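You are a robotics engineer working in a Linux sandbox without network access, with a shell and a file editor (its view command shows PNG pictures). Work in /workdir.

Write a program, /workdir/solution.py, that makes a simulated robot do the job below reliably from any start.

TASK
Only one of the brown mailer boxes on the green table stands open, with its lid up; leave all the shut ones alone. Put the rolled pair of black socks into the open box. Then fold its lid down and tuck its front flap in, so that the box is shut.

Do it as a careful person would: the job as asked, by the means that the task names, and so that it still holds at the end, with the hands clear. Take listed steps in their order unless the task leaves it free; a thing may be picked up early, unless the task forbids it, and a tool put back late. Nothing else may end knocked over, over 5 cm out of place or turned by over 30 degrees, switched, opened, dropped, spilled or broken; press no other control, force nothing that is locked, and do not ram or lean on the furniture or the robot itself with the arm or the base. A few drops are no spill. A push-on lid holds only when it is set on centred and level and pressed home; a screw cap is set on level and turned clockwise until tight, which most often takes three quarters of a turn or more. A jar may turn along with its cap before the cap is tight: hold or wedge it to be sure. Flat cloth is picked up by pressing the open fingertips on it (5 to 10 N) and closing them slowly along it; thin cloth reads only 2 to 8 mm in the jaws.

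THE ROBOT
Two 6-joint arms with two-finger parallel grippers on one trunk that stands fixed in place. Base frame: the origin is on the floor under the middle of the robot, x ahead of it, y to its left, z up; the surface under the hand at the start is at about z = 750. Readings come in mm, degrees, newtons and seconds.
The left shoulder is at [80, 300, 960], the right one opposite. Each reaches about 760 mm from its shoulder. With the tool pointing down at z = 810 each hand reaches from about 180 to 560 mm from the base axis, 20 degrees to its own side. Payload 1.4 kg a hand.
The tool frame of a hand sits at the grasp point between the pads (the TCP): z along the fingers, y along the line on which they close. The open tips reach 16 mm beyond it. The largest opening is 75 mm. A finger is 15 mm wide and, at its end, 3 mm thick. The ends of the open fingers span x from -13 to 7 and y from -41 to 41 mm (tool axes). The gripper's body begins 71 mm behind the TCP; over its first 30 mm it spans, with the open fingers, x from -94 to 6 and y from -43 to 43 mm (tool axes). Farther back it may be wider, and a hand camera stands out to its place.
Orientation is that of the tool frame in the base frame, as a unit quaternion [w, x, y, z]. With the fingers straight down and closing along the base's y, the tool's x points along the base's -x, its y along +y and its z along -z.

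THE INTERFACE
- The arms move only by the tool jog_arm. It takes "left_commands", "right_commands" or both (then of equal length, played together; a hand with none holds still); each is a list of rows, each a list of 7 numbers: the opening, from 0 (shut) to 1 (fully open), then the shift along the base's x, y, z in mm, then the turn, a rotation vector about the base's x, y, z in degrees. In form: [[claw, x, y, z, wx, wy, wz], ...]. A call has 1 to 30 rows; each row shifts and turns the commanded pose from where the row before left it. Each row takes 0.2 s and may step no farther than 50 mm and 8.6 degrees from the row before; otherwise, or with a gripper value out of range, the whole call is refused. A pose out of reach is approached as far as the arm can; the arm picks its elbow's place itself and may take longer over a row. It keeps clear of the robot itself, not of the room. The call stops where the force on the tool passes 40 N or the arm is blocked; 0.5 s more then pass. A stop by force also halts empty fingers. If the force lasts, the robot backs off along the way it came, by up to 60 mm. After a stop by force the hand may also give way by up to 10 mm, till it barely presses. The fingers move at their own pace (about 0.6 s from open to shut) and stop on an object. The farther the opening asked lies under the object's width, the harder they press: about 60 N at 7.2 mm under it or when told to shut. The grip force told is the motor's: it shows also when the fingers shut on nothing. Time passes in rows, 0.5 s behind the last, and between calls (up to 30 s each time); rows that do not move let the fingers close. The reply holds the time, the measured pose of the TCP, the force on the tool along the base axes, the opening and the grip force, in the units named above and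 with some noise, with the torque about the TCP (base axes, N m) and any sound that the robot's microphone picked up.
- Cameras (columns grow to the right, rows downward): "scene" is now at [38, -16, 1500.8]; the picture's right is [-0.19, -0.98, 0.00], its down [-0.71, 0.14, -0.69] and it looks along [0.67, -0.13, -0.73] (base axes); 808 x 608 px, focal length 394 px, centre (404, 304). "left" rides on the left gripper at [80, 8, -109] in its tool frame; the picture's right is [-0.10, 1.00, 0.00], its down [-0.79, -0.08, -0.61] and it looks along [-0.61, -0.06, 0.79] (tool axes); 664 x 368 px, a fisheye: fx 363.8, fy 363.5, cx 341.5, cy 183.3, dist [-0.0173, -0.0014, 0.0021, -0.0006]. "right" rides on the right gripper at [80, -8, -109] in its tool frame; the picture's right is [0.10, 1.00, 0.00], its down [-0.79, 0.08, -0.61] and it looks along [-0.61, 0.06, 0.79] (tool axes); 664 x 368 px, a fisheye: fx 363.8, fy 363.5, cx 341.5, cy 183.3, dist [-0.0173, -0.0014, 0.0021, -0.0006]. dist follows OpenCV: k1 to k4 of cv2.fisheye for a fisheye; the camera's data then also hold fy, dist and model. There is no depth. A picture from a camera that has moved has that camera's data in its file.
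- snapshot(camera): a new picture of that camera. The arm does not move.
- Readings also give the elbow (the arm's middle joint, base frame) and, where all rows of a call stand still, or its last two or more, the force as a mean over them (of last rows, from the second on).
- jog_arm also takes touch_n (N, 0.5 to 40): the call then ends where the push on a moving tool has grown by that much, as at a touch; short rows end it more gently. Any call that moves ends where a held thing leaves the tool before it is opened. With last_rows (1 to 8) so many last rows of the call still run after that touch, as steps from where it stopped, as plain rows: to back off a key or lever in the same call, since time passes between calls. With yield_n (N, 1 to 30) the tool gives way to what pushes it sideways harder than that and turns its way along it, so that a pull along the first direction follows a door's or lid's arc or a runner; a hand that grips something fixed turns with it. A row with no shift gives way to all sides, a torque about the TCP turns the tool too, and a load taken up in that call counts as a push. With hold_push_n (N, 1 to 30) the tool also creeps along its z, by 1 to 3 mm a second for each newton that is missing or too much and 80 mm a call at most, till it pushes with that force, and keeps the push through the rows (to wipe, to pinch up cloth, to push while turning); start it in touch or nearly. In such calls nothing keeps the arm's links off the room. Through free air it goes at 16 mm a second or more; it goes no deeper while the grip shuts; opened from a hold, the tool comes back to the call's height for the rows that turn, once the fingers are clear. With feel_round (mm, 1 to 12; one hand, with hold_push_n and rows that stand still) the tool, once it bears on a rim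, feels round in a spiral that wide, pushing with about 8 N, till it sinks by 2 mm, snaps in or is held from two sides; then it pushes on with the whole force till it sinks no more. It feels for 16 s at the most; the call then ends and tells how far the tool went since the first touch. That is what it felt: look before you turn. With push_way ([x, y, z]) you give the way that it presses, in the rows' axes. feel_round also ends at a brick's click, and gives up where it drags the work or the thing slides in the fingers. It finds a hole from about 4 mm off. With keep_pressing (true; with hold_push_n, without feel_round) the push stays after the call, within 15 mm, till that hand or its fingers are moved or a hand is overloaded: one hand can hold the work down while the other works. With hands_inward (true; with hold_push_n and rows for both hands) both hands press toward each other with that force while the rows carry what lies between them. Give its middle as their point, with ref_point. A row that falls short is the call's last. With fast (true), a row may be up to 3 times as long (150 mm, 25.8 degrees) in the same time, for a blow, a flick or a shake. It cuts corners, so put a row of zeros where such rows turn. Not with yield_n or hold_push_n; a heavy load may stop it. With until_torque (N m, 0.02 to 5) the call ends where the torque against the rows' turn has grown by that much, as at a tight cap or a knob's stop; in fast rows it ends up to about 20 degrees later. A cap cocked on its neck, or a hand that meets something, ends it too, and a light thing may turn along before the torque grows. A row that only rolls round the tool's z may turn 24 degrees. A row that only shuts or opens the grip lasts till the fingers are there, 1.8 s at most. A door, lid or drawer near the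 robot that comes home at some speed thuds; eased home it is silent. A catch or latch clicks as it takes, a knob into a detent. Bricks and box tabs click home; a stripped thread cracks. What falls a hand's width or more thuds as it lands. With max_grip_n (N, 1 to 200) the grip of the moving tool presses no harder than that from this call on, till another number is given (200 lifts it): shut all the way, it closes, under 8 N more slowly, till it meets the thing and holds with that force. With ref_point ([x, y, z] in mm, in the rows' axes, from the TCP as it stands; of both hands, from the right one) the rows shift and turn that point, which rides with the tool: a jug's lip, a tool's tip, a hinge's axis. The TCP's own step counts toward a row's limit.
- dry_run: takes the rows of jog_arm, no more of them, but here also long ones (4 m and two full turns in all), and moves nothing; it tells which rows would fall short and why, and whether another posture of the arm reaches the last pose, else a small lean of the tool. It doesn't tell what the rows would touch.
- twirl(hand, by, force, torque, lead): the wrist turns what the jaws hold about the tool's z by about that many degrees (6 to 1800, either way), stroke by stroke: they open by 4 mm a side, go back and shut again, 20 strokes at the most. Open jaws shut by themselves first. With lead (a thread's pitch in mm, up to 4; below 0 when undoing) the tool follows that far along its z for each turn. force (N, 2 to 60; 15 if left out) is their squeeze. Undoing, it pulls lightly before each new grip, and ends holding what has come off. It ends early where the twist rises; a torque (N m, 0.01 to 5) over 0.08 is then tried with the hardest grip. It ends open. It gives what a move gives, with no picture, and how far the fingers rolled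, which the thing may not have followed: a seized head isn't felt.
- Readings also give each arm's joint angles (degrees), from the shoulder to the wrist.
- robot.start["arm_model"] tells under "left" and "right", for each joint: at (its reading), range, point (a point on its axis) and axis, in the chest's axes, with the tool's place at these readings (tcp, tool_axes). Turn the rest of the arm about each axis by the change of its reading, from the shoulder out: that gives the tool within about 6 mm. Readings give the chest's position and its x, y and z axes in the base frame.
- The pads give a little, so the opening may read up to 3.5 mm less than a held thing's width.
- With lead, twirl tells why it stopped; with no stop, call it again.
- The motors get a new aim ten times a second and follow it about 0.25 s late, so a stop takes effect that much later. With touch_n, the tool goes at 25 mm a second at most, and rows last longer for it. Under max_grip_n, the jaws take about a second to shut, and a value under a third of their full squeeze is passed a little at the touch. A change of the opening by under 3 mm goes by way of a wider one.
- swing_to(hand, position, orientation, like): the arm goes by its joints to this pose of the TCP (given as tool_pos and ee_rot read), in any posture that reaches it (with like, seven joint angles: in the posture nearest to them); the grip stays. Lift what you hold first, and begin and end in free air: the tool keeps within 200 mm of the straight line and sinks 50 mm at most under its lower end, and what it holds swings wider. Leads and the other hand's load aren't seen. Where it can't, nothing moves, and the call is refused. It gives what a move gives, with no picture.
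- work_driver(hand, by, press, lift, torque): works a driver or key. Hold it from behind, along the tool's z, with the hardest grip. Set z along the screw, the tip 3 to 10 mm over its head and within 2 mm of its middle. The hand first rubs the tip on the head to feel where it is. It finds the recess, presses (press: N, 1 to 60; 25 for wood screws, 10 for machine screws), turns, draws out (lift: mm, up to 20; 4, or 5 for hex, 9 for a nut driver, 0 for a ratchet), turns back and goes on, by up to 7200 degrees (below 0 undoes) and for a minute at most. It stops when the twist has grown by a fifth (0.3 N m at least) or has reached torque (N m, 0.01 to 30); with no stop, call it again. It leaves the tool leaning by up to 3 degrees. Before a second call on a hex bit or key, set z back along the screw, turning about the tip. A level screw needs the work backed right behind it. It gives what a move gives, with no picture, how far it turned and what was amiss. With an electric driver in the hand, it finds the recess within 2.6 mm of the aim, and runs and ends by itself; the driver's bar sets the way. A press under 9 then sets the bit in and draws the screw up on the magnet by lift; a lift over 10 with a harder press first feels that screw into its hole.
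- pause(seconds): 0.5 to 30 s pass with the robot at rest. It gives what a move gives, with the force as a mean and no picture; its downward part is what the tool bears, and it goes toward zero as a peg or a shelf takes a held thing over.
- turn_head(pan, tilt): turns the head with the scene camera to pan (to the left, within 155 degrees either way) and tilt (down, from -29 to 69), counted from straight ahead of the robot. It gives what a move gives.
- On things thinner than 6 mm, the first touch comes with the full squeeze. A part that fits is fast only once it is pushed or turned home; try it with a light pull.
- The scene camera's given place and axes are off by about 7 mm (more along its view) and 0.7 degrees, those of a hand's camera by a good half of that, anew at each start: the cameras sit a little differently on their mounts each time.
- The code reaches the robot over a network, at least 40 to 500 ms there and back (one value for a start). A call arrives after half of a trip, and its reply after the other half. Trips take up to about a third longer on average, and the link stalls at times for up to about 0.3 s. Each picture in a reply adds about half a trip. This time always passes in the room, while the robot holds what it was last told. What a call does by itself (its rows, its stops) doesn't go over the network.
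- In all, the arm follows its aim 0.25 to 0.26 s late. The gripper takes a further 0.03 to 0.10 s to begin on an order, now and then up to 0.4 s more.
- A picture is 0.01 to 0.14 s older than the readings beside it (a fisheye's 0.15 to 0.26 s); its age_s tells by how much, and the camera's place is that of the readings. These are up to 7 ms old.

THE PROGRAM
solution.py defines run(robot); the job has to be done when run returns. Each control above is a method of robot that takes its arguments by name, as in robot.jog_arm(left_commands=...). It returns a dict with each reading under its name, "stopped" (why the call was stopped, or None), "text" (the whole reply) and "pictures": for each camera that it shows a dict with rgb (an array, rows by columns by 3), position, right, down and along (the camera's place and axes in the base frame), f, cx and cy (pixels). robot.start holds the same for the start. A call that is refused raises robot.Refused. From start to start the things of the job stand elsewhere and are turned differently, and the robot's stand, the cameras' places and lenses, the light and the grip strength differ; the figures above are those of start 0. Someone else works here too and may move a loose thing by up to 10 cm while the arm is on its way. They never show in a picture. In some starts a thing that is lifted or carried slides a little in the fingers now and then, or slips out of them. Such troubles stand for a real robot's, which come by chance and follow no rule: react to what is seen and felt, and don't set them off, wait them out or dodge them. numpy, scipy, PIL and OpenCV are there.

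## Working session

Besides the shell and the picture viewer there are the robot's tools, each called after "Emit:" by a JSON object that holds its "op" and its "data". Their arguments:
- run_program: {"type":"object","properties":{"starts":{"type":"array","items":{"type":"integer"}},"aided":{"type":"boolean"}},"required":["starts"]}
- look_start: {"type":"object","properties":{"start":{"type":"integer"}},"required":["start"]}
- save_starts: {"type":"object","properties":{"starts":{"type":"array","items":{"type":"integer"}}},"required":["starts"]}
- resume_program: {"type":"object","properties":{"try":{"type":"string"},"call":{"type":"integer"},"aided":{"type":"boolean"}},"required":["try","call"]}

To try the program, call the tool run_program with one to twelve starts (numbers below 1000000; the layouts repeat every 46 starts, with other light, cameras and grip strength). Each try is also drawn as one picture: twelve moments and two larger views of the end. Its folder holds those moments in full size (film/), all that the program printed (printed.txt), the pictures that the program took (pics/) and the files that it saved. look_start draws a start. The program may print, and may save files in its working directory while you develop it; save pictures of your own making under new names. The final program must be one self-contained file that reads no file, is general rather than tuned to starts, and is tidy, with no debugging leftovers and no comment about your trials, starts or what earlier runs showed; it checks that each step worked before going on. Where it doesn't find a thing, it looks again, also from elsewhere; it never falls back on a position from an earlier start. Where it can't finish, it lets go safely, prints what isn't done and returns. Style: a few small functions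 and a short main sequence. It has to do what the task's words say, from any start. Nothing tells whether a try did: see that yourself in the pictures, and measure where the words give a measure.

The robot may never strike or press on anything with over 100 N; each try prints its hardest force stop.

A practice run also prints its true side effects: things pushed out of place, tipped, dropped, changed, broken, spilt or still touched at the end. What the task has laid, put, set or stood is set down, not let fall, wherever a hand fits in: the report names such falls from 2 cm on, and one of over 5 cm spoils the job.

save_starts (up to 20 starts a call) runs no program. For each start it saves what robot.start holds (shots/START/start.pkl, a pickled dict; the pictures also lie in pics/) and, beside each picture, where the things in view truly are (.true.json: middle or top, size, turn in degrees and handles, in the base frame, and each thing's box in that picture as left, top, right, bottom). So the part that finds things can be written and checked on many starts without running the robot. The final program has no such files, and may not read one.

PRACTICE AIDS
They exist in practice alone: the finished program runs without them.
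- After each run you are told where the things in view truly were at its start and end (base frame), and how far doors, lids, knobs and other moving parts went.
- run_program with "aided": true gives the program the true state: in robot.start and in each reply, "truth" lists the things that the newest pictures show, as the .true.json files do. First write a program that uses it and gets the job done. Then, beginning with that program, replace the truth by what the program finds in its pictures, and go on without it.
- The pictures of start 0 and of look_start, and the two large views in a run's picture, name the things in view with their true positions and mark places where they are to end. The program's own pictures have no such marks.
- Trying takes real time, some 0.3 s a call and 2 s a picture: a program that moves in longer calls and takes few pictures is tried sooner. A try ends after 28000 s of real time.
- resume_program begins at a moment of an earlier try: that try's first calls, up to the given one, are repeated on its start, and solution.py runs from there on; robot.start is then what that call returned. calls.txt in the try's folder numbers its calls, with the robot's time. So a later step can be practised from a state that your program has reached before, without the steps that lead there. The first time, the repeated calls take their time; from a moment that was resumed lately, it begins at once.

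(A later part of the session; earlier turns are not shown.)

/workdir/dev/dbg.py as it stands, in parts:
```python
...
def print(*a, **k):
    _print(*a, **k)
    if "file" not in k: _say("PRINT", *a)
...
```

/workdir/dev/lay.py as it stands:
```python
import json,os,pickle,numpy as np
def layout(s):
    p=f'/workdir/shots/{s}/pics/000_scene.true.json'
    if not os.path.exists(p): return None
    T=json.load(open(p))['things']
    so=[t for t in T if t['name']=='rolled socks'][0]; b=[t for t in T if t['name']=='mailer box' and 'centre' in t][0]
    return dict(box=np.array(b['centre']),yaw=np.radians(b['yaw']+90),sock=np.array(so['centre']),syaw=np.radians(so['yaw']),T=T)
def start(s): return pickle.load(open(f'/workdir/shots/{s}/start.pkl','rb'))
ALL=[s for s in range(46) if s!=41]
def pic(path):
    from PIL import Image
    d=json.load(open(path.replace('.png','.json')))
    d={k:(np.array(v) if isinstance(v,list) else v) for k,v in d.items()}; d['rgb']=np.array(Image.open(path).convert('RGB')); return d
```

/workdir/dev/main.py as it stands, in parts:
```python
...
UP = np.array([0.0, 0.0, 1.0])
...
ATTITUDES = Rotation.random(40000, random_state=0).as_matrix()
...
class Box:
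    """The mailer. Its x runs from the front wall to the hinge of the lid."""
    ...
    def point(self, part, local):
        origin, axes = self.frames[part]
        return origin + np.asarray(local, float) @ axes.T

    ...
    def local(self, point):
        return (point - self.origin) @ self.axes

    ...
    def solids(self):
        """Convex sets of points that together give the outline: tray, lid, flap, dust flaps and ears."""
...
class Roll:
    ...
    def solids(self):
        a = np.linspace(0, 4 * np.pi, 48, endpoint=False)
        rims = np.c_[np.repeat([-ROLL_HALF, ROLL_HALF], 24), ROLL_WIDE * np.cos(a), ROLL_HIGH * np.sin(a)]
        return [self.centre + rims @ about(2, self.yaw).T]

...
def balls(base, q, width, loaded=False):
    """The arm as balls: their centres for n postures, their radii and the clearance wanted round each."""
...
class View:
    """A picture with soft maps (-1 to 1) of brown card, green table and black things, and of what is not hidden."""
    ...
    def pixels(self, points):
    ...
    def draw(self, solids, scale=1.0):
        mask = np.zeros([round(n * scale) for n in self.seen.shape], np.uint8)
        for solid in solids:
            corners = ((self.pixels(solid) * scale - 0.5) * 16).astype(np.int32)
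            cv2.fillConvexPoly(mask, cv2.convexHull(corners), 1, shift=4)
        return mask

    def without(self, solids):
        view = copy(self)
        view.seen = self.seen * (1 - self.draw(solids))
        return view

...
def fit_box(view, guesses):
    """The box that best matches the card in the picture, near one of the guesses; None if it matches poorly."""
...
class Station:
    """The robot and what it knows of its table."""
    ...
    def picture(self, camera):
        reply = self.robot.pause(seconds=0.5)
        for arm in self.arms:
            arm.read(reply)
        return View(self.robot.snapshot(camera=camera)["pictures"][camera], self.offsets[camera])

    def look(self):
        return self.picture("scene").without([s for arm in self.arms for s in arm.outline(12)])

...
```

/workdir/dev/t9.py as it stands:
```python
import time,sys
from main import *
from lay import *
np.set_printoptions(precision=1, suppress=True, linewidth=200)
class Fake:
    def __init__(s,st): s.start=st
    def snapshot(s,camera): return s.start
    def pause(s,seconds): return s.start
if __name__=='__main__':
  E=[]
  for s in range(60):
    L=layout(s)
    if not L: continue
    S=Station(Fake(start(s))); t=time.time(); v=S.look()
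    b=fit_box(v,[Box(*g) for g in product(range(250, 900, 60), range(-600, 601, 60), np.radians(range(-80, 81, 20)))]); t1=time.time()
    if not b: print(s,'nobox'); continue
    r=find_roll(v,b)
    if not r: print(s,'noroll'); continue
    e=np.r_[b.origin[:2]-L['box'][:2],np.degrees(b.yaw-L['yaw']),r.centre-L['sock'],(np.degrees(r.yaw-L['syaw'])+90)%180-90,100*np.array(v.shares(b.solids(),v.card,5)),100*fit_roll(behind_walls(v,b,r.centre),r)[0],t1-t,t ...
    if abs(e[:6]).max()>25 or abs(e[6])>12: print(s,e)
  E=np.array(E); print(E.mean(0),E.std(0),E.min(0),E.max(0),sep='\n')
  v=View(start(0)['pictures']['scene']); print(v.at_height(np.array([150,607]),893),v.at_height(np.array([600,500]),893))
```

View /workdir/pics/a.png

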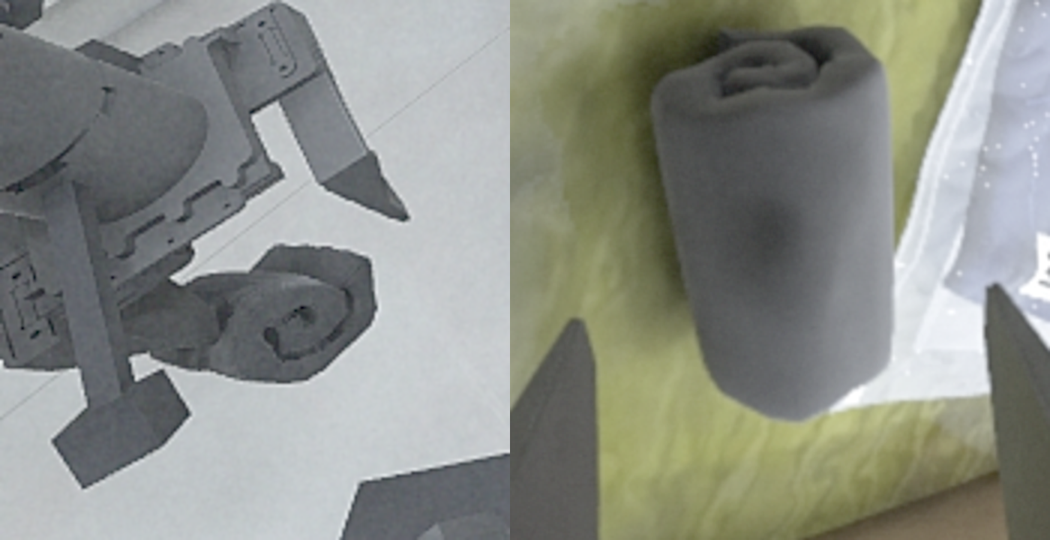

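```bash
cd /workdir/dev
cat > snaps.py <<'EOF'
import re,glob
from main import *
from lay import *
np.set_printoptions(precision=1, suppress=True, linewidth=200)
def snaps(run):
    """scene pictures of a run with the logged joint angles and truth"""
    F=sorted(glob.glob(run+'/pics/*_scene.png'))[1:]; Q={}; W={}; T={}; k=0
    for l in open(run+'/log.txt'):
        m=re.search(r' ([lr]) t=.*q=\[([^]]*)\].* w=([\d.]+)',l)
        if m: Q[m[1]]=np.radians([float(x) for x in m[2].split()]); W[m[1]]=float(m[3])
        m=re.search(r'box=\[(-?\d+), (-?\d+), \d+\],(-?\d+)',l)
        if m: T['box']=[float(x) for x in m.groups()]
        if 'snap scene' in l:
            m=re.search(r'bl=(-?[\d.]+)(?: ff=(-?[\d.]+))?',l)
            if m: T['lid']=float(m[1]); T['flap']=float(m[2] or 0)
            if len(Q)==2:
                v=View(pic(F[k]))
                for s,y in (('l',300),('r',-300)):
                    c,r,_=balls(np.array([60,y,955.]),Q[s],W[s]); v=v.without([a+(1.25*b+12)*ATTITUDES[:60,0] for a,b in zip(c[0],r)])
                yield F[k],v,dict(T)
            k+=1
def overlay(v,solids,c,w,h,k=2):
    c=v.pixels(c).astype(int); row=[]
    for im in (v.picture['rgb'],np.dstack([(v.card*v.seen+1)*127]*3).astype(np.uint8)):
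        im=cv2.resize(im,None,fx=k,fy=k,interpolation=cv2.INTER_CUBIC); cv2.drawContours(im,cv2.findContours(v.draw(solids,k),0,1)[0],-1,(255,0,0),1)
        row.append(im[(c[1]-h)*k:(c[1]+h)*k,(c[0]-w)*k:(c[0]+w)*k])
    return np.vstack(row)
EOF
cat > t14.py <<'EOF'
from snaps import *
out=[]
for run in ['011_start0','012_start2','012_start6','012_start8','013_start24']:
    for f,v,T in snaps('../runs/'+run):
        if T['lid']>5: continue
        x,y,a=T['box']; t=Box(x,y,np.radians(a+90),0,T['flap']); b=fit_box(v,[t])
        print(f[-34:],T['flap'],t.local(b.origin)[:2])
        if run=='012_start6' and (not out or T['flap']<20) or run=='012_start2' and 5<T['flap']<15 and not out: out.append(overlay(v,b.solids(),b.origin+40*UP,130,120))
        elif run=='012_start6' and len(out)==1: out.append(overlay(v,b.solids(),b.origin+40*UP,130,120))
cv2.imwrite('../pics/a.png',np.hstack(out)[:,:,::-1])
EOF
python3 t14.py
```

```text
runs/011_start0/pics/066_scene.png 79.6 [ 1.  -3.4]
runs/011_start0/pics/073_scene.png 79.6 [ 0.4 -2.6]
runs/011_start0/pics/085_scene.png 0.0 [ 3.5 -2.8]
runs/012_start2/pics/067_scene.png 79.6 [ 2.7 -0.2]
runs/012_start2/pics/074_scene.png 79.6 [ 2.9 -0.1]
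runs/012_start2/pics/088_scene.png 9.7 [6.8 0.7]
runs/012_start2/pics/095_scene.png 9.7 [6.2 0.7]
runs/012_start2/pics/107_scene.png 0.0 [6.5 0.9]
runs/012_start6/pics/066_scene.png 79.6 [-15.6   3.8]
runs/012_start6/pics/073_scene.png 79.6 [-8.   4.4]
runs/012_start6/pics/080_scene.png 79.6 [-8.1  4.6]
runs/012_start6/pics/092_scene.png 4.4 [-12.2   4.3]
runs/012_start8/pics/109_scene.png 79.5 [-16.9   2. ]
runs/012_start8/pics/115_scene.png 79.5 [-17.1   2.2]
runs/012_start8/pics/126_scene.png 0.0 [-11.7   2.5]
uns/013_start24/pics/074_scene.png 79.7 [0.5 8.4]
uns/013_start24/pics/079_scene.png 79.7 [-0.9  9.1]
uns/013_start24/pics/096_scene.png 4.0 [4.1 8.3]
```

View /workdir/pics/a.png

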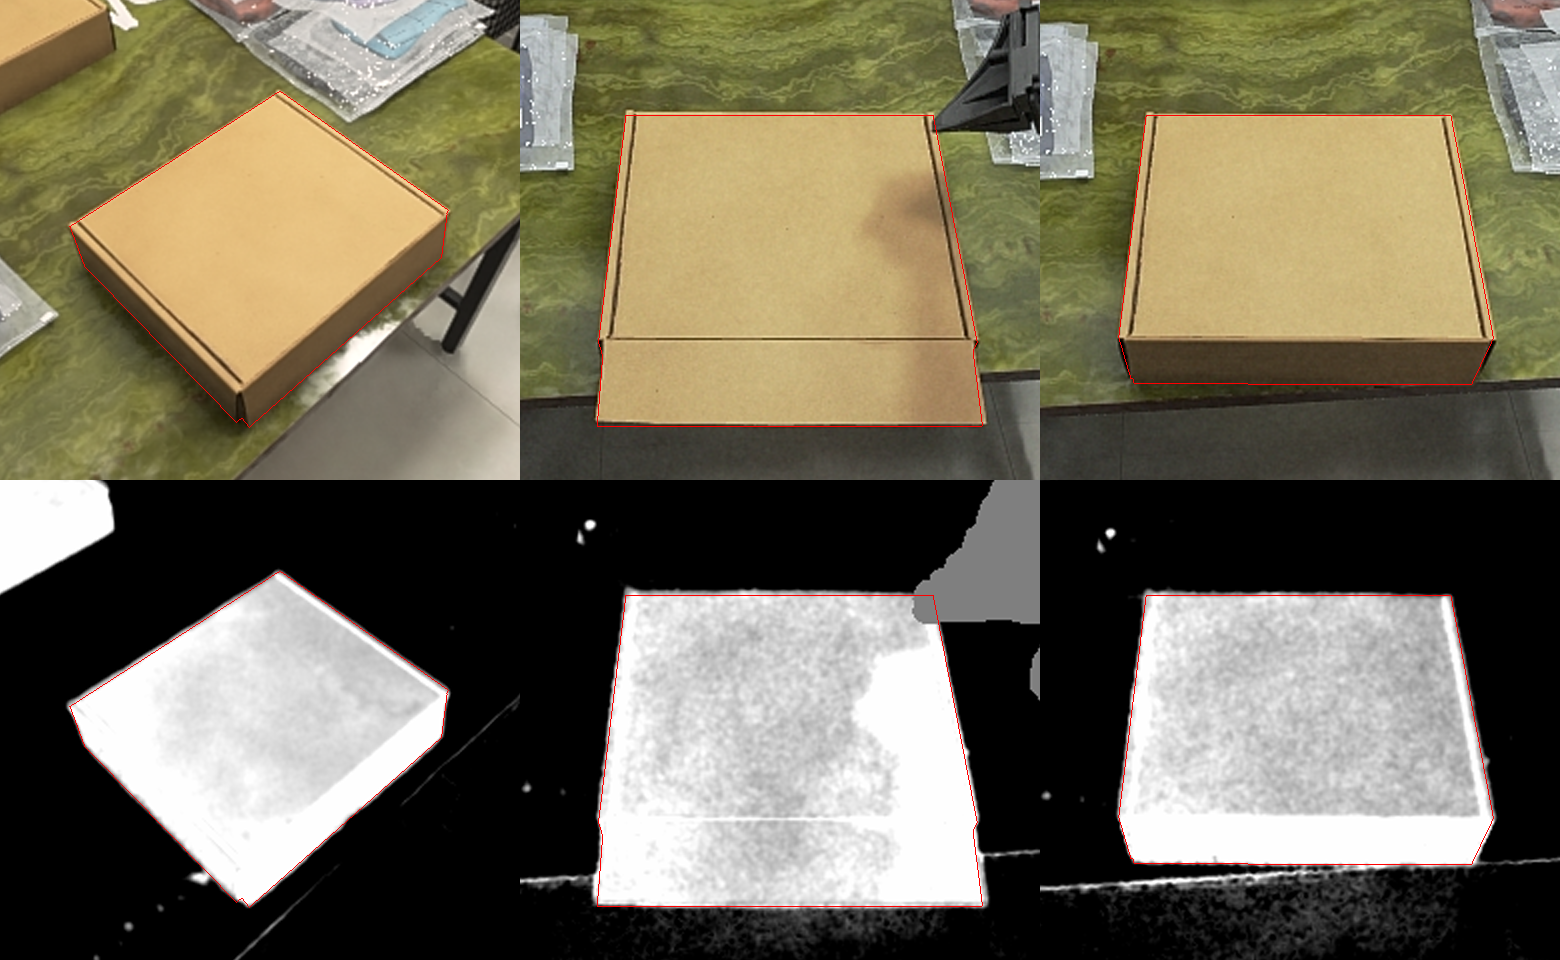

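```bash
cd /workdir/dev; cat > t15.py <<'EOF'
from snaps import *
from t9 import Fake
def ry(v):
    rgb = cv2.GaussianBlur(v.picture["rgb"].astype(np.float32), (0, 0), 0.8) + 4
    bright, (red, yellow) = rgb.max(2), -np.diff(np.log(rgb)).transpose(2, 0, 1)
    for tint in (0.2, 0.08):
        grey = (np.hypot(red, yellow) < tint) & (bright < 240)
        red, yellow = red - np.median(red[grey]), yellow - np.median(yellow[grey])
    return red,yellow,bright
def stat(v,b,z):
    r,y,B=ry(v)
    m=(v.draw([b.point('tray',[(u,w,z) for u in (-70,20) for w in (-100,100)])])*v.seen)>0; m&=B>=np.percentile(B[m],70)
    t=(v.draw([b.point('tray',[(u,w,0) for u in (-200,60) for w in (-260,420)])])*v.seen*(1-cv2.dilate(v.draw(b.solids()),None,iterations=8))>0)&(y>0.35)
    return np.r_[np.median(r[m]),np.median(y[m]),np.median(B[m])/100,np.percentile(r[t],[50,95]),np.median(y[t])]*100
E=[]
for s in range(60):
    L=layout(s)
    if L: E.append(stat(Station(Fake(start(s))).look(),Box(*L['box'][:2],L['yaw']),3))
E=np.array(E); print('card r,y,B | table r50,r95,y'); print(E.mean(0),E.std(0),E.min(0),E.max(0),sep='\n'); d=E[:,0]-E[:,3]; print(d.mean(),d.std(),d.min())
for run in ['011_start0','012_start2','012_start6','012_start8','013_start24']:
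    f,v,T=list(snaps('../runs/'+run))[-1]; x,y,a=T['box']; print(run,stat(v,Box(x,y,np.radians(a+90)),84),E[int(run[9:])][:3])
EOF
python3 t15.py
```

```text
card r,y,B | table r50,r95,y
[ 21.7  30.4 188.1  -1.1   1.5  55.4]
[ 1.8  1.1 19.   0.3  0.9  3.6]
[ 16.7  26.8 141.7  -2.   -0.8  47.1]
[ 24.3  33.2 243.9  -0.3   3.9  59.9]
22.78425935971535 1.7906778609928087 17.49262809753418
011_start0 [ 16.8  33.4 225.9  -1.    0.9  56.6] [ 22.6  31.2 200.1]
012_start2 [ 13.9  31.9 235.8  -1.6   0.1  44.5] [ 17.3  31.2 216.9]
012_start6 [ 13.   32.9 211.5  -1.3   2.8  49. ] [ 21.8  30.1 175.8]
012_start8 [ 15.2  34.2 212.5  -2.5  -0.   45.8] [ 24.1  31.4 182.5]
013_start24 [ 13.   33.8 199.1  -1.1   1.6  58.2] [ 21.4  30.7 172.8]
```

```bash
cd /workdir/dev; ls -la; wc main.py dbg.py
```

```text
total 228
drwxr-xr-x 2 agent agent  4096 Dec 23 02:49 .
drwxr-xr-x 7 agent agent  4096 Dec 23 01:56 ..
-rw-r--r-- 1 agent agent  3025 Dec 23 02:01 arm.py
-rw-r--r-- 1 agent agent  2012 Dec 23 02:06 core.py
-rw-r--r-- 1 agent agent  2861 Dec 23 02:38 dbg.py
-rw-r--r-- 1 agent agent   488 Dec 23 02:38 ed.py
-rw-r--r-- 1 agent agent  2529 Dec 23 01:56 exp1.py
-rw-r--r-- 1 agent agent   952 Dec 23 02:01 exp2.py
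-rw-r--r-- 1 agent agent  1018 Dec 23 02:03 exp3.py
-rw-r--r-- 1 agent agent  4842 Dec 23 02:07 fit.pkl
-rw-r--r-- 1 agent agent  2346 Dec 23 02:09 grasp.py
-rw-r--r-- 1 agent agent  1827 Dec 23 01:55 kin.py
-rw-r--r-- 1 agent agent   771 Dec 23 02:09 lay.py
-rwxr-xr-x 1 agent agent   362 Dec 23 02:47 lg.sh
-rw-r--r-- 1 agent agent 38693 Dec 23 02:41 main.py
-rw-r--r-- 1 agent agent   681 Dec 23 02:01 mont.py
-rw-r--r-- 1 agent agent  4524 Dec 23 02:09 plan.py
-rw-r--r-- 1 agent agent  5632 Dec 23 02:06 see.py
-rw-r--r-- 1 agent agent  3401 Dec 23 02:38 sim.py
-rw-r--r-- 1 agent agent  1449 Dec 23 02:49 snaps.py
-rw-r--r-- 1 agent agent   393 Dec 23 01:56 t1.py
-rw-r--r-- 1 agent agent   671 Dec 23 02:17 t10.py
-rw-r--r-- 1 agent agent  1021 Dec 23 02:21 t11.py
-rw-r--r-- 1 agent agent   578 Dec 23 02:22 t12.py
-rw-r--r-- 1 agent agent   697 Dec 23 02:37 t13.py
-rw-r--r-- 1 agent agent   644 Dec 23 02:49 t14.py
-rw-r--r-- 1 agent agent  1335 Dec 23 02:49 t15.py
-rw-r--r-- 1 agent agent   925 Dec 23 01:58 t2.py
-rw-r--r-- 1 agent agent   862 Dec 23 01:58 t3.py
-rw-r--r-- 1 agent agent  1537 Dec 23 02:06 t4.py
-rw-r--r-- 1 agent agent  1728 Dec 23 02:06 t5.py
-rw-r--r-- 1 agent agent   732 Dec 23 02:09 t6.py
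-rw-r--r-- 1 agent agent   915 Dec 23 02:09 t7.py
-rw-r--r-- 1 agent agent  1686 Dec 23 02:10 t8.py
-rw-r--r-- 1 agent agent  1131 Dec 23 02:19 t9.py
-rw-r--r-- 1 agent agent 36498 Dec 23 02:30 v1.py
  808  5056 38693 main.py
   44   333  2861 dbg.py
  852  5389 41554 total
```

```bash
cd /workdir/dev; sed -n 1,420p main.py
```

```text
"""Put the rolled socks into the open mailer box, fold its lid down and tuck its front flap in.

Lengths are in mm. Angles are in radians, except those of the lid and the flap (degrees, 0 is shut).
"""
from contextlib import suppress
from copy import copy
from dataclasses import astuple, dataclass, replace
from itertools import product

import cv2
import numpy as np
from scipy.optimize import minimize
from scipy.spatial.transform import Rotation

TABLE = 750.0
HALF_DEPTH, HALF_WIDTH, WALL, LID, FLAP = 151.0, 180.0, 84.0, 302.0, 78.0
ROLL_HALF, ROLL_WIDE, ROLL_HIGH = 41.0, 27.0, 23.5  # half the length, width and height of the rolled socks

SIDES = {"left": 1, "right": -1}
UPPER, FORE, FORE_BEND, WRIST, HAND, CRANK = 264.0, 252.2, np.radians(13.76), 74.0, 166.3, 44.0
LIMITS = np.radians([[-140, 140], [-85, 115], [20, 165], [-85, 85], [-82, 82], [-114, 114]]).T
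LEVERS = np.array([1.5, 1.5, 1.2, 0.8, 0.6, 0.3])  # how much each joint's turn counts in the length of a way
FOLDED = np.array([0, -0.25, 2.0, 1.2, 0, 0])
OPENING = 75.0
TIP = np.array([0.0, 0.0, 15.0])  # the shut fingertips, in the tool frame
HELD = np.array([-4.0, 0.0, -2.0])  # the middle of the held roll, in the tool frame
CARRY = 140.0  # lift that takes the roll over the wall of the box

UP = np.array([0.0, 0.0, 1.0])
CORNERS = np.array(list(product((-1, 1), repeat=3)))
ATTITUDES = Rotation.random(40000, random_state=0).as_matrix()
RNG = np.random.default_rng(0)


class Trouble(Exception):
    """A step did not go as planned."""


# ---------------------------------------------------------------- geometry

def unit(v):
    return v / np.linalg.norm(v, axis=-1, keepdims=True)


def about(axis, angle):
    return Rotation.from_rotvec(np.multiply.outer(angle, np.eye(3)[axis])).as_matrix()


def block(centre, half, axes=np.eye(3)):
    return np.array(centre, float), axes, half * np.ones(3)


@dataclass
class Box:
    """The mailer. Its x runs from the front wall to the hinge of the lid."""
    x: float
    y: float
    yaw: float
    lid: float = 80.0
    flap: float = 90.0

    def __post_init__(self):
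        """Lid and flap reach from their hinges along their -x; their z points out of the box."""
        self.origin, self.axes = np.array([self.x, self.y, TABLE]), about(2, self.yaw)
        hinge = self.origin + self.axes @ [HALF_DEPTH - 1, 0, WALL - 2]
        lid, flap = self.axes @ about(1, np.radians([self.lid, self.lid + self.flap - 90]))
        self.frames = {"tray": (self.origin, self.axes), "lid": (hinge, lid), "flap": (hinge - LID * lid[:, 0], flap)}

    def point(self, part, local):
        origin, axes = self.frames[part]
        return origin + np.asarray(local, float) @ axes.T

    def inward(self, part):
        return -self.frames[part][1][:, 2]

    def local(self, point):
        return (point - self.origin) @ self.axes

    def blocks(self):
        panels = [("lid", [-LID / 2, 0, 0], [LID / 2, 168, 2]), ("flap", [-FLAP / 2, 0, 0], [FLAP / 2, 176, 2])]
        for s in (-1, 1):
            panels += [("lid", [-LID / 2, s * 167, -34], [LID / 2, 2, 34]), ("flap", [-35, s * 174, -35], [35, 2, 35]),
                       ("tray", [s * 148, 0, 42], [3, HALF_WIDTH, 42]), ("tray", [0, s * 174, 42], [HALF_DEPTH, 6, 42])]
        return [block(self.point(part, centre), half, self.frames[part][1]) for part, centre, half in panels]

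    def swept(self):
        """Blocks for the box and for the room that its lid passes through on the way down."""
        stages = [replace(self, lid=lid) for lid in np.arange(self.lid - 15, -10, -15)]
        return self.blocks() + [block(b.point("lid", [-190, 0, -35]), [190, 176, 35], b.frames["lid"][1]) for b in stages]

    def solids(self):
        """Convex sets of points that together give the outline: tray, lid, flap, dust flaps and ears."""
        parts = [("tray", (CORNERS + UP) * [HALF_DEPTH, HALF_WIDTH, WALL / 2]),
                 ("lid", list(product((0, -LID), (-168, 168), (0,)))),
                 ("flap", list(product((0, -FLAP), (-175, 175), (-1, 2))))]
        for s in (-1, 1):
            parts += [("lid", [(x, s * 168, z) for x, z in ((0, 0), (-8, -67), (-262, -67), (-284, -45), (-297, 0))]),
                      ("flap", [(x, s * 175, z) for x, z in ((-3, 0), (-75, 0), (-65, -35), (-39, -61), (-3, -70))])]
        return [self.point(*part) for part in parts]

    def shift_from(self, other):
        return np.linalg.norm(self.solids()[0] - other.solids()[0], axis=1).max()


@dataclass
class Roll:
    """The rolled socks: a cylinder that lies on its side."""
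    x: float
    y: float
    z: float
    yaw: float

    def __post_init__(self):
        self.centre = np.array([self.x, self.y, self.z])

    def solids(self):
        a = np.linspace(0, 4 * np.pi, 48, endpoint=False)
        rims = np.c_[np.repeat([-ROLL_HALF, ROLL_HALF], 24), ROLL_WIDE * np.cos(a), ROLL_HIGH * np.sin(a)]
        return [self.centre + rims @ about(2, self.yaw).T]

    def stowed_in(self, box):
        """Whether it lies in the box, clear of where the dust flaps come down."""
        return abs(box.local(self.centre)[0]) < HALF_DEPTH and abs(box.local(self.solids()[0])[:, 1]).max() < 158


# ---------------------------------------------------------------- kinematics and planning

def inverse(base, p, R):
    """Joint angles (n x 6) for n tool poses; beyond the reach, those of the stretched arm."""
    p, R = np.atleast_2d(p), R.reshape(-1, 3, 3)
    w = p - HAND * R[:, :, 2] - CRANK * R[:, :, 0] - base
    yaw = np.arctan2(w[:, 1], w[:, 0])
    M = about(2, -yaw) @ R
    pitch = np.arctan2(M[:, 0, 2], M[:, 2, 2]) % (2 * np.pi)
    side, roll = -np.arcsin(np.clip(M[:, 1, 2], -1, 1)), np.arctan2(M[:, 1, 0], M[:, 1, 1])
    r, h = np.hypot(w[:, 0], w[:, 1]) - 20 - WRIST * np.sin(pitch), w[:, 2] - WRIST * np.cos(pitch)
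    bend = np.arccos(np.clip((r * r + h * h - UPPER ** 2 - FORE ** 2) / (2 * UPPER * FORE), -1, 1))
    shoulder = np.arctan2(r, h) - np.arctan2(FORE * np.sin(bend), UPPER + FORE * np.cos(bend))
    return np.stack([yaw, shoulder, bend + FORE_BEND, pitch - shoulder - bend - FORE_BEND, side, roll], 1)


def forward(base, q):
    """Tool places, tool axes and the places of shoulder, elbow and both wrist joints, for n postures."""
    q = np.atleast_2d(q)
    plane, pitch = about(2, q[:, 0]), q[:, 1:4].sum(1)
    joints = [base + 20 * plane[:, :, 0]]
    for length, angle in (UPPER, q[:, 1]), (FORE, q[:, 1] + q[:, 2] - FORE_BEND), (WRIST, pitch):
        joints.append(joints[-1] + length * (plane @ about(1, angle))[:, :, 2])
    R = plane @ about(1, pitch) @ about(0, q[:, 4]) @ about(2, q[:, 5])
    return joints[-1] + R @ [CRANK, 0, HAND], R, np.stack(joints, 1)


def joint_room(q):
    return np.minimum(q - LIMITS[0], LIMITS[1] - q)


def balls(base, q, width, loaded=False):
    """The arm as balls: their centres for n postures, their radii and the clearance wanted round each."""
    finger = [(-9, 1, 12, 3), (3, 1, 12, 3), (0, 3, -5, 6), (-14, 3, -5, 6), (-3, 7, -25, 9), (-24, 7, -25, 9),
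              (-7, 12, -50, 13), (-40, 12, -48, 13), (-70, 12, -62, 13)]
    hand = [(x, s * (y + width / 2), z, r) for x, y, z, r in finger for s in (-1, 1)]
    hand += [(x, y, -82, 18) for x in (-12, -44, -76) for y in (-28, 28)] + [(-44, 0, -115, 30), (-78, 0, -100, 16)]
    hand += [(x, 0, -118, 9) for x in (0, 25, 50)] + [(87, 0, -118, 22)] + [(*HELD, 45)] * loaded
    hand = np.array(hand)
    links = np.array([[0, 0, 0, 4], [0, 0, 4, 0], [0, 1, 3, 0], [0, 2, 2, 0], [0, 3, 1, 0], [0, 4, 0, 0]]) / 4
    p, R, joints = forward(base, q)
    motor = joints[:, 3] - 45 * (R @ about(2, -np.atleast_2d(q)[:, 5]))[:, :, 0]
    centres = np.concatenate([p[:, None] + hand[:, :3] @ R.transpose(0, 2, 1), motor[:, None], links @ joints], 1)
    return centres, np.r_[hand[:, 3], 36, 40, 45, 40, 40, 45, 55], np.r_[np.clip(0.3 * (12 - hand[:, 2]), 0, 30), [35] * 7]


def crowding(body, blocks, extra=0):
    """How badly each ball of each posture lacks clearance: 0 with all that is wanted, towards 1 at a touch."""
    centres, radii, wanted = body
    room = 2 * (centres[..., 2] - TABLE - radii)
    for centre, axes, half in blocks:
        x, y, z = np.moveaxis(np.abs((centres - centre) @ axes) - half, -1, 0)
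        outside = np.sqrt(x.clip(0) ** 2 + y.clip(0) ** 2 + z.clip(0) ** 2)
        room = np.minimum(room, outside + np.maximum(np.maximum(x, y), z).clip(max=0) - radii)
    return ((wanted + extra - room).clip(0) / (wanted + extra + 8)) ** 2


def posture_cost(base, q, width, blocks):
    cost, fit = np.full(len(q), np.inf), joint_room(q).min(1) > 0
    if fit.any():
        strain = (np.maximum(0.25 - joint_room(q[fit]), 0) ** 2).sum(1)
        cost[fit] = 10 * crowding(balls(base, q[fit], width), blocks).max(1) + 3 * strain
    return cost


def plan_way(start, goal, crowded):
    """Cost and postures of a short way to the goal on which no ball is much more crowded than at the ends."""
    def cost(a, b):
        a, b = np.broadcast_arrays(np.atleast_2d(a), b)
        lengths = np.linalg.norm((b - a) * LEVERS, axis=1)
        counts = (lengths / 0.13).astype(int) + 3
        along, firsts = crowded(np.concatenate(list(map(np.linspace, a, b, counts)))), counts.cumsum() - counts
        excess = np.maximum.reduceat((along - allowed).max(1), firsts).clip(0)
        return lengths * (1 + 8 * np.add.reduceat(along.max(1), firsts) / counts) + 200 * excess

    allowed = crowded(np.array([start, goal])).max(0) + 0.08
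    best = cost(start, goal)[0], [goal]
    if best[0] < 1.3 * np.linalg.norm((goal - start) * LEVERS) + 0.5:
        return best
    mixes = (RNG.dirichlet([0.6, 0.6, 0.3], (1500, 6)) * np.c_[start, goal, FOLDED]).sum(2)
    vias = np.clip(mixes + RNG.uniform(0, 0.5, (1500, 1)) * RNG.normal(size=(1500, 6)), *LIMITS)
    vias = vias[np.argsort((crowded(vias) - 0.05).max(1).clip(0), kind="stable")[:250]]
    ends = cost(start, vias)[:, None] + cost(goal, vias)
    least = ends + np.linalg.norm((vias[:, None] - vias) * LEVERS, axis=2)
    for pairs in np.argsort(least, None)[:2000].reshape(10, -1):
        i, j = np.divmod(pairs, len(vias))
        if least[i[0], j[0]] > 0.9 * best[0]:
            break
        totals = ends[i, j] + cost(vias[i], vias[j])
        if totals.min() < best[0]:
            best = totals.min(), [vias[i[totals.argmin()]], vias[j[totals.argmin()]], goal]
    return best


def plan_stroke(base, steps):
    """Cost and postures of a smooth stroke of the shut fingertips through steps of (place, aim, blocks)."""
    total, strokes = np.zeros(1), None
    for tip, aim, blocks in steps:
        q = inverse(base, tip - ATTITUDES @ TIP, ATTITUDES)
        tried = np.flatnonzero((joint_room(q).min(1) > 0) & (ATTITUDES[:, :, 2] @ aim > -0.7))[:2500]
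        if not len(tried):
            return np.inf, None
        cost = posture_cost(base, q[tried], 0, blocks) + 0.4 * (1 - ATTITUDES[tried, :, 2] @ aim)
        kept = np.argsort(cost)[:800]
        q, cost = q[tried[kept], None], cost[kept]
        if strokes is None:
            total, strokes = cost, q
        else:
            sums = total + 3 * ((q - strokes[:, -1]) ** 2).sum(2)
            total, strokes = cost + sums.min(1), np.concatenate([strokes[sums.argmin(1)], q], 1)
    return total.min(), strokes[total.argmin()]


def pose_round(centre, floor, yaw, lean, slant, dip=0.0):
    """Tool poses round a roll, leaning about its axis and slanting along it: place when open, axes, place when shut."""
    across = about(2, yaw) @ about(1, dip) @ about(0, lean)
    R = across @ about(1, np.pi + slant)
    shut = centre - R @ HELD
    lowest = shut[:, 2] + (R[:, 2] @ np.array(list(product((-6, 7), (-41, 41), (16,)))).T).min(1)
    return shut + across[:, :, 2] * ((floor + 2 - lowest).clip(0) / across[:, 2, 2])[:, None], R, shut


def raised(base, p, R):
    """The poses at carrying height, tipped outward a little so that they stay within reach."""
    return p + CARRY * UP, Rotation.from_rotvec(0.14 * unit(np.cross(p - base, UP))).as_matrix() @ R


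def plan_grasp(base, now, roll, slant, blocks):
    """Cost and tool pose of the best grasp with this slant."""
    skew, lean = np.radians(list(product((-8, 0, 8, 172, 180, 188), range(-60, 61, 2)))).T
    p, R, shut = pose_round(roll.centre, roll.z - ROLL_HIGH, roll.yaw + skew, lean, slant)
    q, before = inverse(base, p, R), inverse(base, p - 70 * R[:, :, 2], R)
    cost = np.maximum(posture_cost(base, q, OPENING, blocks), posture_cost(base, inverse(base, shut, R), 0, blocks))
    cost += 0.5 * posture_cost(base, before, OPENING, blocks)
    cost += 6 * lean ** 2 + slant ** 2 + 40 * np.sin(skew) ** 2 + 0.05 * ((q - now) ** 2).sum(1)
    return cost.min(), *(part[cost.argmin()] for part in (p, R, shut))


def plan_release(base, box, slant, blocks):
    """Cost and tool pose of the best way to lay a roll that is held with this slant on the floor of the box."""
    span = np.array([100, 110, np.pi, 0.9, 0.35])
    tried = span * RNG.uniform(-1, 1, (3000, 5))
    for spread in (0.15, 0.08, 0.04, 0):
        u, v, yaw, lean, dip = tried.T
        centre = box.point("tray", np.c_[u, v, 3 + ROLL_HIGH * np.cos(dip) + ROLL_HALF * abs(np.sin(dip))])
        p, R, shut = pose_round(centre, TABLE + 4, box.yaw + yaw, lean, slant, dip)
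        c, s = abs(np.cos(yaw)), abs(np.sin(yaw))
        room = np.minimum(143 - abs(u) - ROLL_HALF * c - ROLL_WIDE * s, 155 - abs(v) - ROLL_HALF * s - ROLL_WIDE * c)
        cost = sum(posture_cost(base, inverse(base, *pose), OPENING, blocks) for pose in (((p + shut) / 2, R), raised(base, p, R)))
        cost += 3 * lean ** 2 + 15 * dip ** 2 + 10 * np.maximum(1 - room / 35, 0) ** 2 + (v / 150) ** 2
        best = tried[np.argsort(cost)[:10]]
        tried = np.r_[best, np.repeat(best, 30, 0) + spread * span * RNG.normal(size=(300, 5))]
    return cost.min(), *(part[cost.argmin()] for part in (p, R, shut))


def cheapest(plans, what):
    """The plan (cost, ...) of the least cost, without that cost."""
    cost, *plan = min(plans, key=lambda plan: plan[0], default=[np.inf])
    if cost > 40:
        raise Trouble(f"no hand can {what}")
    return plan


# ---------------------------------------------------------------- vision

def zoom(image, k):
    return cv2.resize(image, None, fx=k, fy=k, interpolation=cv2.INTER_AREA if k < 1 else cv2.INTER_LINEAR)


class View:
    """A picture with soft maps (-1 to 1) of brown card, green table and black things, and of what is not hidden."""

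    def __init__(self, picture, offset=np.zeros(3)):
        self.picture = picture
        self.axes = np.stack([picture["right"], picture["down"], picture["along"]], 1)
        self.place = picture["position"] + self.axes @ offset
        self.fisheye = picture.get("model") == "fisheye"
        self.focal = np.array([picture["f"], picture.get("fy", picture["f"])])
        self.middle = np.array([picture["cx"], picture["cy"]])
        rgb = cv2.GaussianBlur(picture["rgb"].astype(np.float32), (0, 0), 0.8) + 4
        bright, (red, yellow) = rgb.max(2), -np.diff(np.log(rgb)).transpose(2, 0, 1)
        for tint in (0.2, 0.08):
            grey = (np.hypot(red, yellow) < tint) & (bright < 240)
            if grey.any():
                red, yellow = red - np.median(red[grey]), yellow - np.median(yellow[grey])
        self.card = np.minimum((red - 0.08 - 0.05 * yellow) / 0.06, (yellow - 0.17) / 0.1).clip(-1, 1)
        self.green = np.minimum((0.1 - red) / 0.06, (yellow - 0.15) / 0.1).clip(-1, 1)
        self.black = np.minimum((115 - bright) / 30, (0.22 - np.hypot(red, yellow)) / 0.12).clip(-1, 1)
        self.dark = -np.log(bright.clip(35, 90))
        self.seen = np.ones_like(bright)

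    def pixels(self, points):
        d = (points - self.place) @ self.axes
        if not self.fisheye:
            return d[..., :2] / np.maximum(d[..., 2:], 30) * self.focal + self.middle
        off = np.linalg.norm(d[..., :2], axis=-1, keepdims=True) + 1e-9
        angle = np.arctan2(off, d[..., 2:])
        bent = angle * np.polyval([*self.picture["dist"][::-1], 1], np.minimum(angle, 1.3) ** 2)
        return d[..., :2] / off * bent * self.focal + self.middle

    def at_height(self, pixel, z):
        flat = (pixel - self.middle) / self.focal
        angle = np.linalg.norm(flat) + 1e-9
        ray = self.axes @ [*flat, angle / np.tan(angle) if self.fisheye else 1]
        return self.place + ray * (z - self.place[2]) / min(ray[2], -0.05)

    def draw(self, solids, scale=1.0):
        mask = np.zeros([round(n * scale) for n in self.seen.shape], np.uint8)
        for solid in solids:
            corners = ((self.pixels(solid) * scale - 0.5) * 16).astype(np.int32)
            cv2.fillConvexPoly(mask, cv2.convexHull(corners), 1, shift=4)
        return mask

    def without(self, solids):
        view = copy(self)
        view.seen = self.seen * (1 - self.draw(solids))
        return view

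    def contrast(self, shade, blur):
        mean = cv2.GaussianBlur(shade * self.seen, (0, 0), blur) / (cv2.GaussianBlur(self.seen, (0, 0), blur) + 1e-6)
        return self.seen * (shade - mean)

    def overlap(self, solids, weights):
        """The sum of the weights (a map of any scale) within the outline of the solids."""
        scale = len(weights) / len(self.seen)
        mask = self.draw(solids, scale)[:, :weights.shape[1]]
        x, y, w, h = cv2.boundingRect(mask)
        part = np.s_[y:y + h, x:x + w]
        return cv2.mean(weights[part], mask[part])[0] * cv2.countNonZero(mask[part]) / scale ** 2 if w else 0.0

    def shares(self, solids, shade, rim):
        """The shares of this shade inside the outline and in a rim round it, and the share of the inside that is seen."""
        inside = self.draw(solids)
        around = cv2.dilate(inside, None, iterations=rim + 1) - cv2.dilate(inside, None)
        parts = [((shade > 0) * self.seen * m).sum() / ((self.seen * m).sum() + 1) for m in (inside, around)]
        return *parts, (self.seen * inside).sum() / (inside.sum() + 1)


def fit(score, x, steps, rounds=2):
    """The parameters near x with the highest score."""
    x, n = np.array(x, float), len(x)
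    for k in range(rounds):
        simplex = np.r_[np.zeros((1, n)), (-1) ** k * np.eye(n)]
        found = minimize(lambda d: -score(x + d * steps), simplex[0], method="Nelder-Mead",
                         options={"initial_simplex": simplex, "xatol": 0.03, "fatol": np.inf, "maxfev": 60 * n})
        x = x + found.x * steps
    return x


def fit_box(view, guesses):
    """The box that best matches the card in the picture, near one of the guesses; None if it matches poorly."""
    rough = zoom(view.contrast(view.card, 20) + 0.3 * view.seen * np.minimum(view.card, 0), 0.25)
    fine = zoom(view.contrast(view.card, 5), 2)
    boxes = []
    for guess in sorted(guesses, key=lambda b: view.overlap(b.solids(), rough))[-4:]:
        folds = [guess.lid, guess.flap]
        x = fit(lambda x: view.overlap(Box(*x, *folds).solids(), rough), astuple(guess)[:3], [20, 20, 0.12])
        boxes.append(Box(*fit(lambda x: view.overlap(Box(*x, *folds).solids(), fine), x, [6, 6, 0.02]), *folds))
    box = max(boxes, key=lambda b: view.overlap(b.solids(), fine))
    inside, around, seen = view.shares(box.solids(), view.card, 5)
    return box if inside > 0.85 and around < 0.6 and seen > 0.3 else None


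def behind_walls(view, box, point):
    """The view without those panels of the box that stand between the camera and the point."""
    def between(centre, axes, half):
        normal = axes[:, half.argmin()]
        return ((view.place - centre) @ normal) * ((point - centre) @ normal) < 0
    return view.without([c + CORNERS * (h + 1) @ axes.T for c, axes, h in box.blocks() if between(c, axes, h)])


def fit_roll(view, guess):
    """How well (up to 1) a black roll near the guess matches the picture, and that roll."""
    size = view.focal[0] * ROLL_WIDE / np.linalg.norm(guess.centre - view.place)
    stiffness = size ** 2 * (5e-5 if view.fisheye else 5e-3)
    x = astuple(guess)
    for blur, step in (size, 12), (size / 4, 4):
        weights = zoom(view.contrast(view.black, blur), 1 if view.fisheye else 2)
        x = fit(lambda x: view.overlap(Roll(*x).solids(), weights) - stiffness * blur / size * (x[2] - TABLE - ROLL_HIGH) ** 2,
                x, step * np.array([1, 1, 0.5, 0.03]))
    roll = Roll(*x)
    inside, around, seen = view.shares(roll.solids(), view.black, round(size / 3))
    return (inside - around) * min(1, seen / 0.45), roll


def find_roll(view, box):
    """The black blob on the table or in the box that looks most like the roll, or None."""
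    blobs = cv2.morphologyEx(((view.black > 0.3) * view.seen).astype(np.uint8), cv2.MORPH_OPEN, np.ones((5, 5)))
    _, _, stats, middles = cv2.connectedComponentsWithStats(blobs)
    found = [(0.6, None)]
    for area, middle in zip(stats[1:, cv2.CC_STAT_AREA], middles[1:]):
        centre = view.at_height(middle, TABLE + ROLL_HIGH)
        if np.linalg.norm(centre - box.origin) > 900 or not 0.2 < area / (view.draw(Roll(*centre, 0).solids()).sum() + 1) < 2.5:
            continue
        part = behind_walls(view, box, centre)
```

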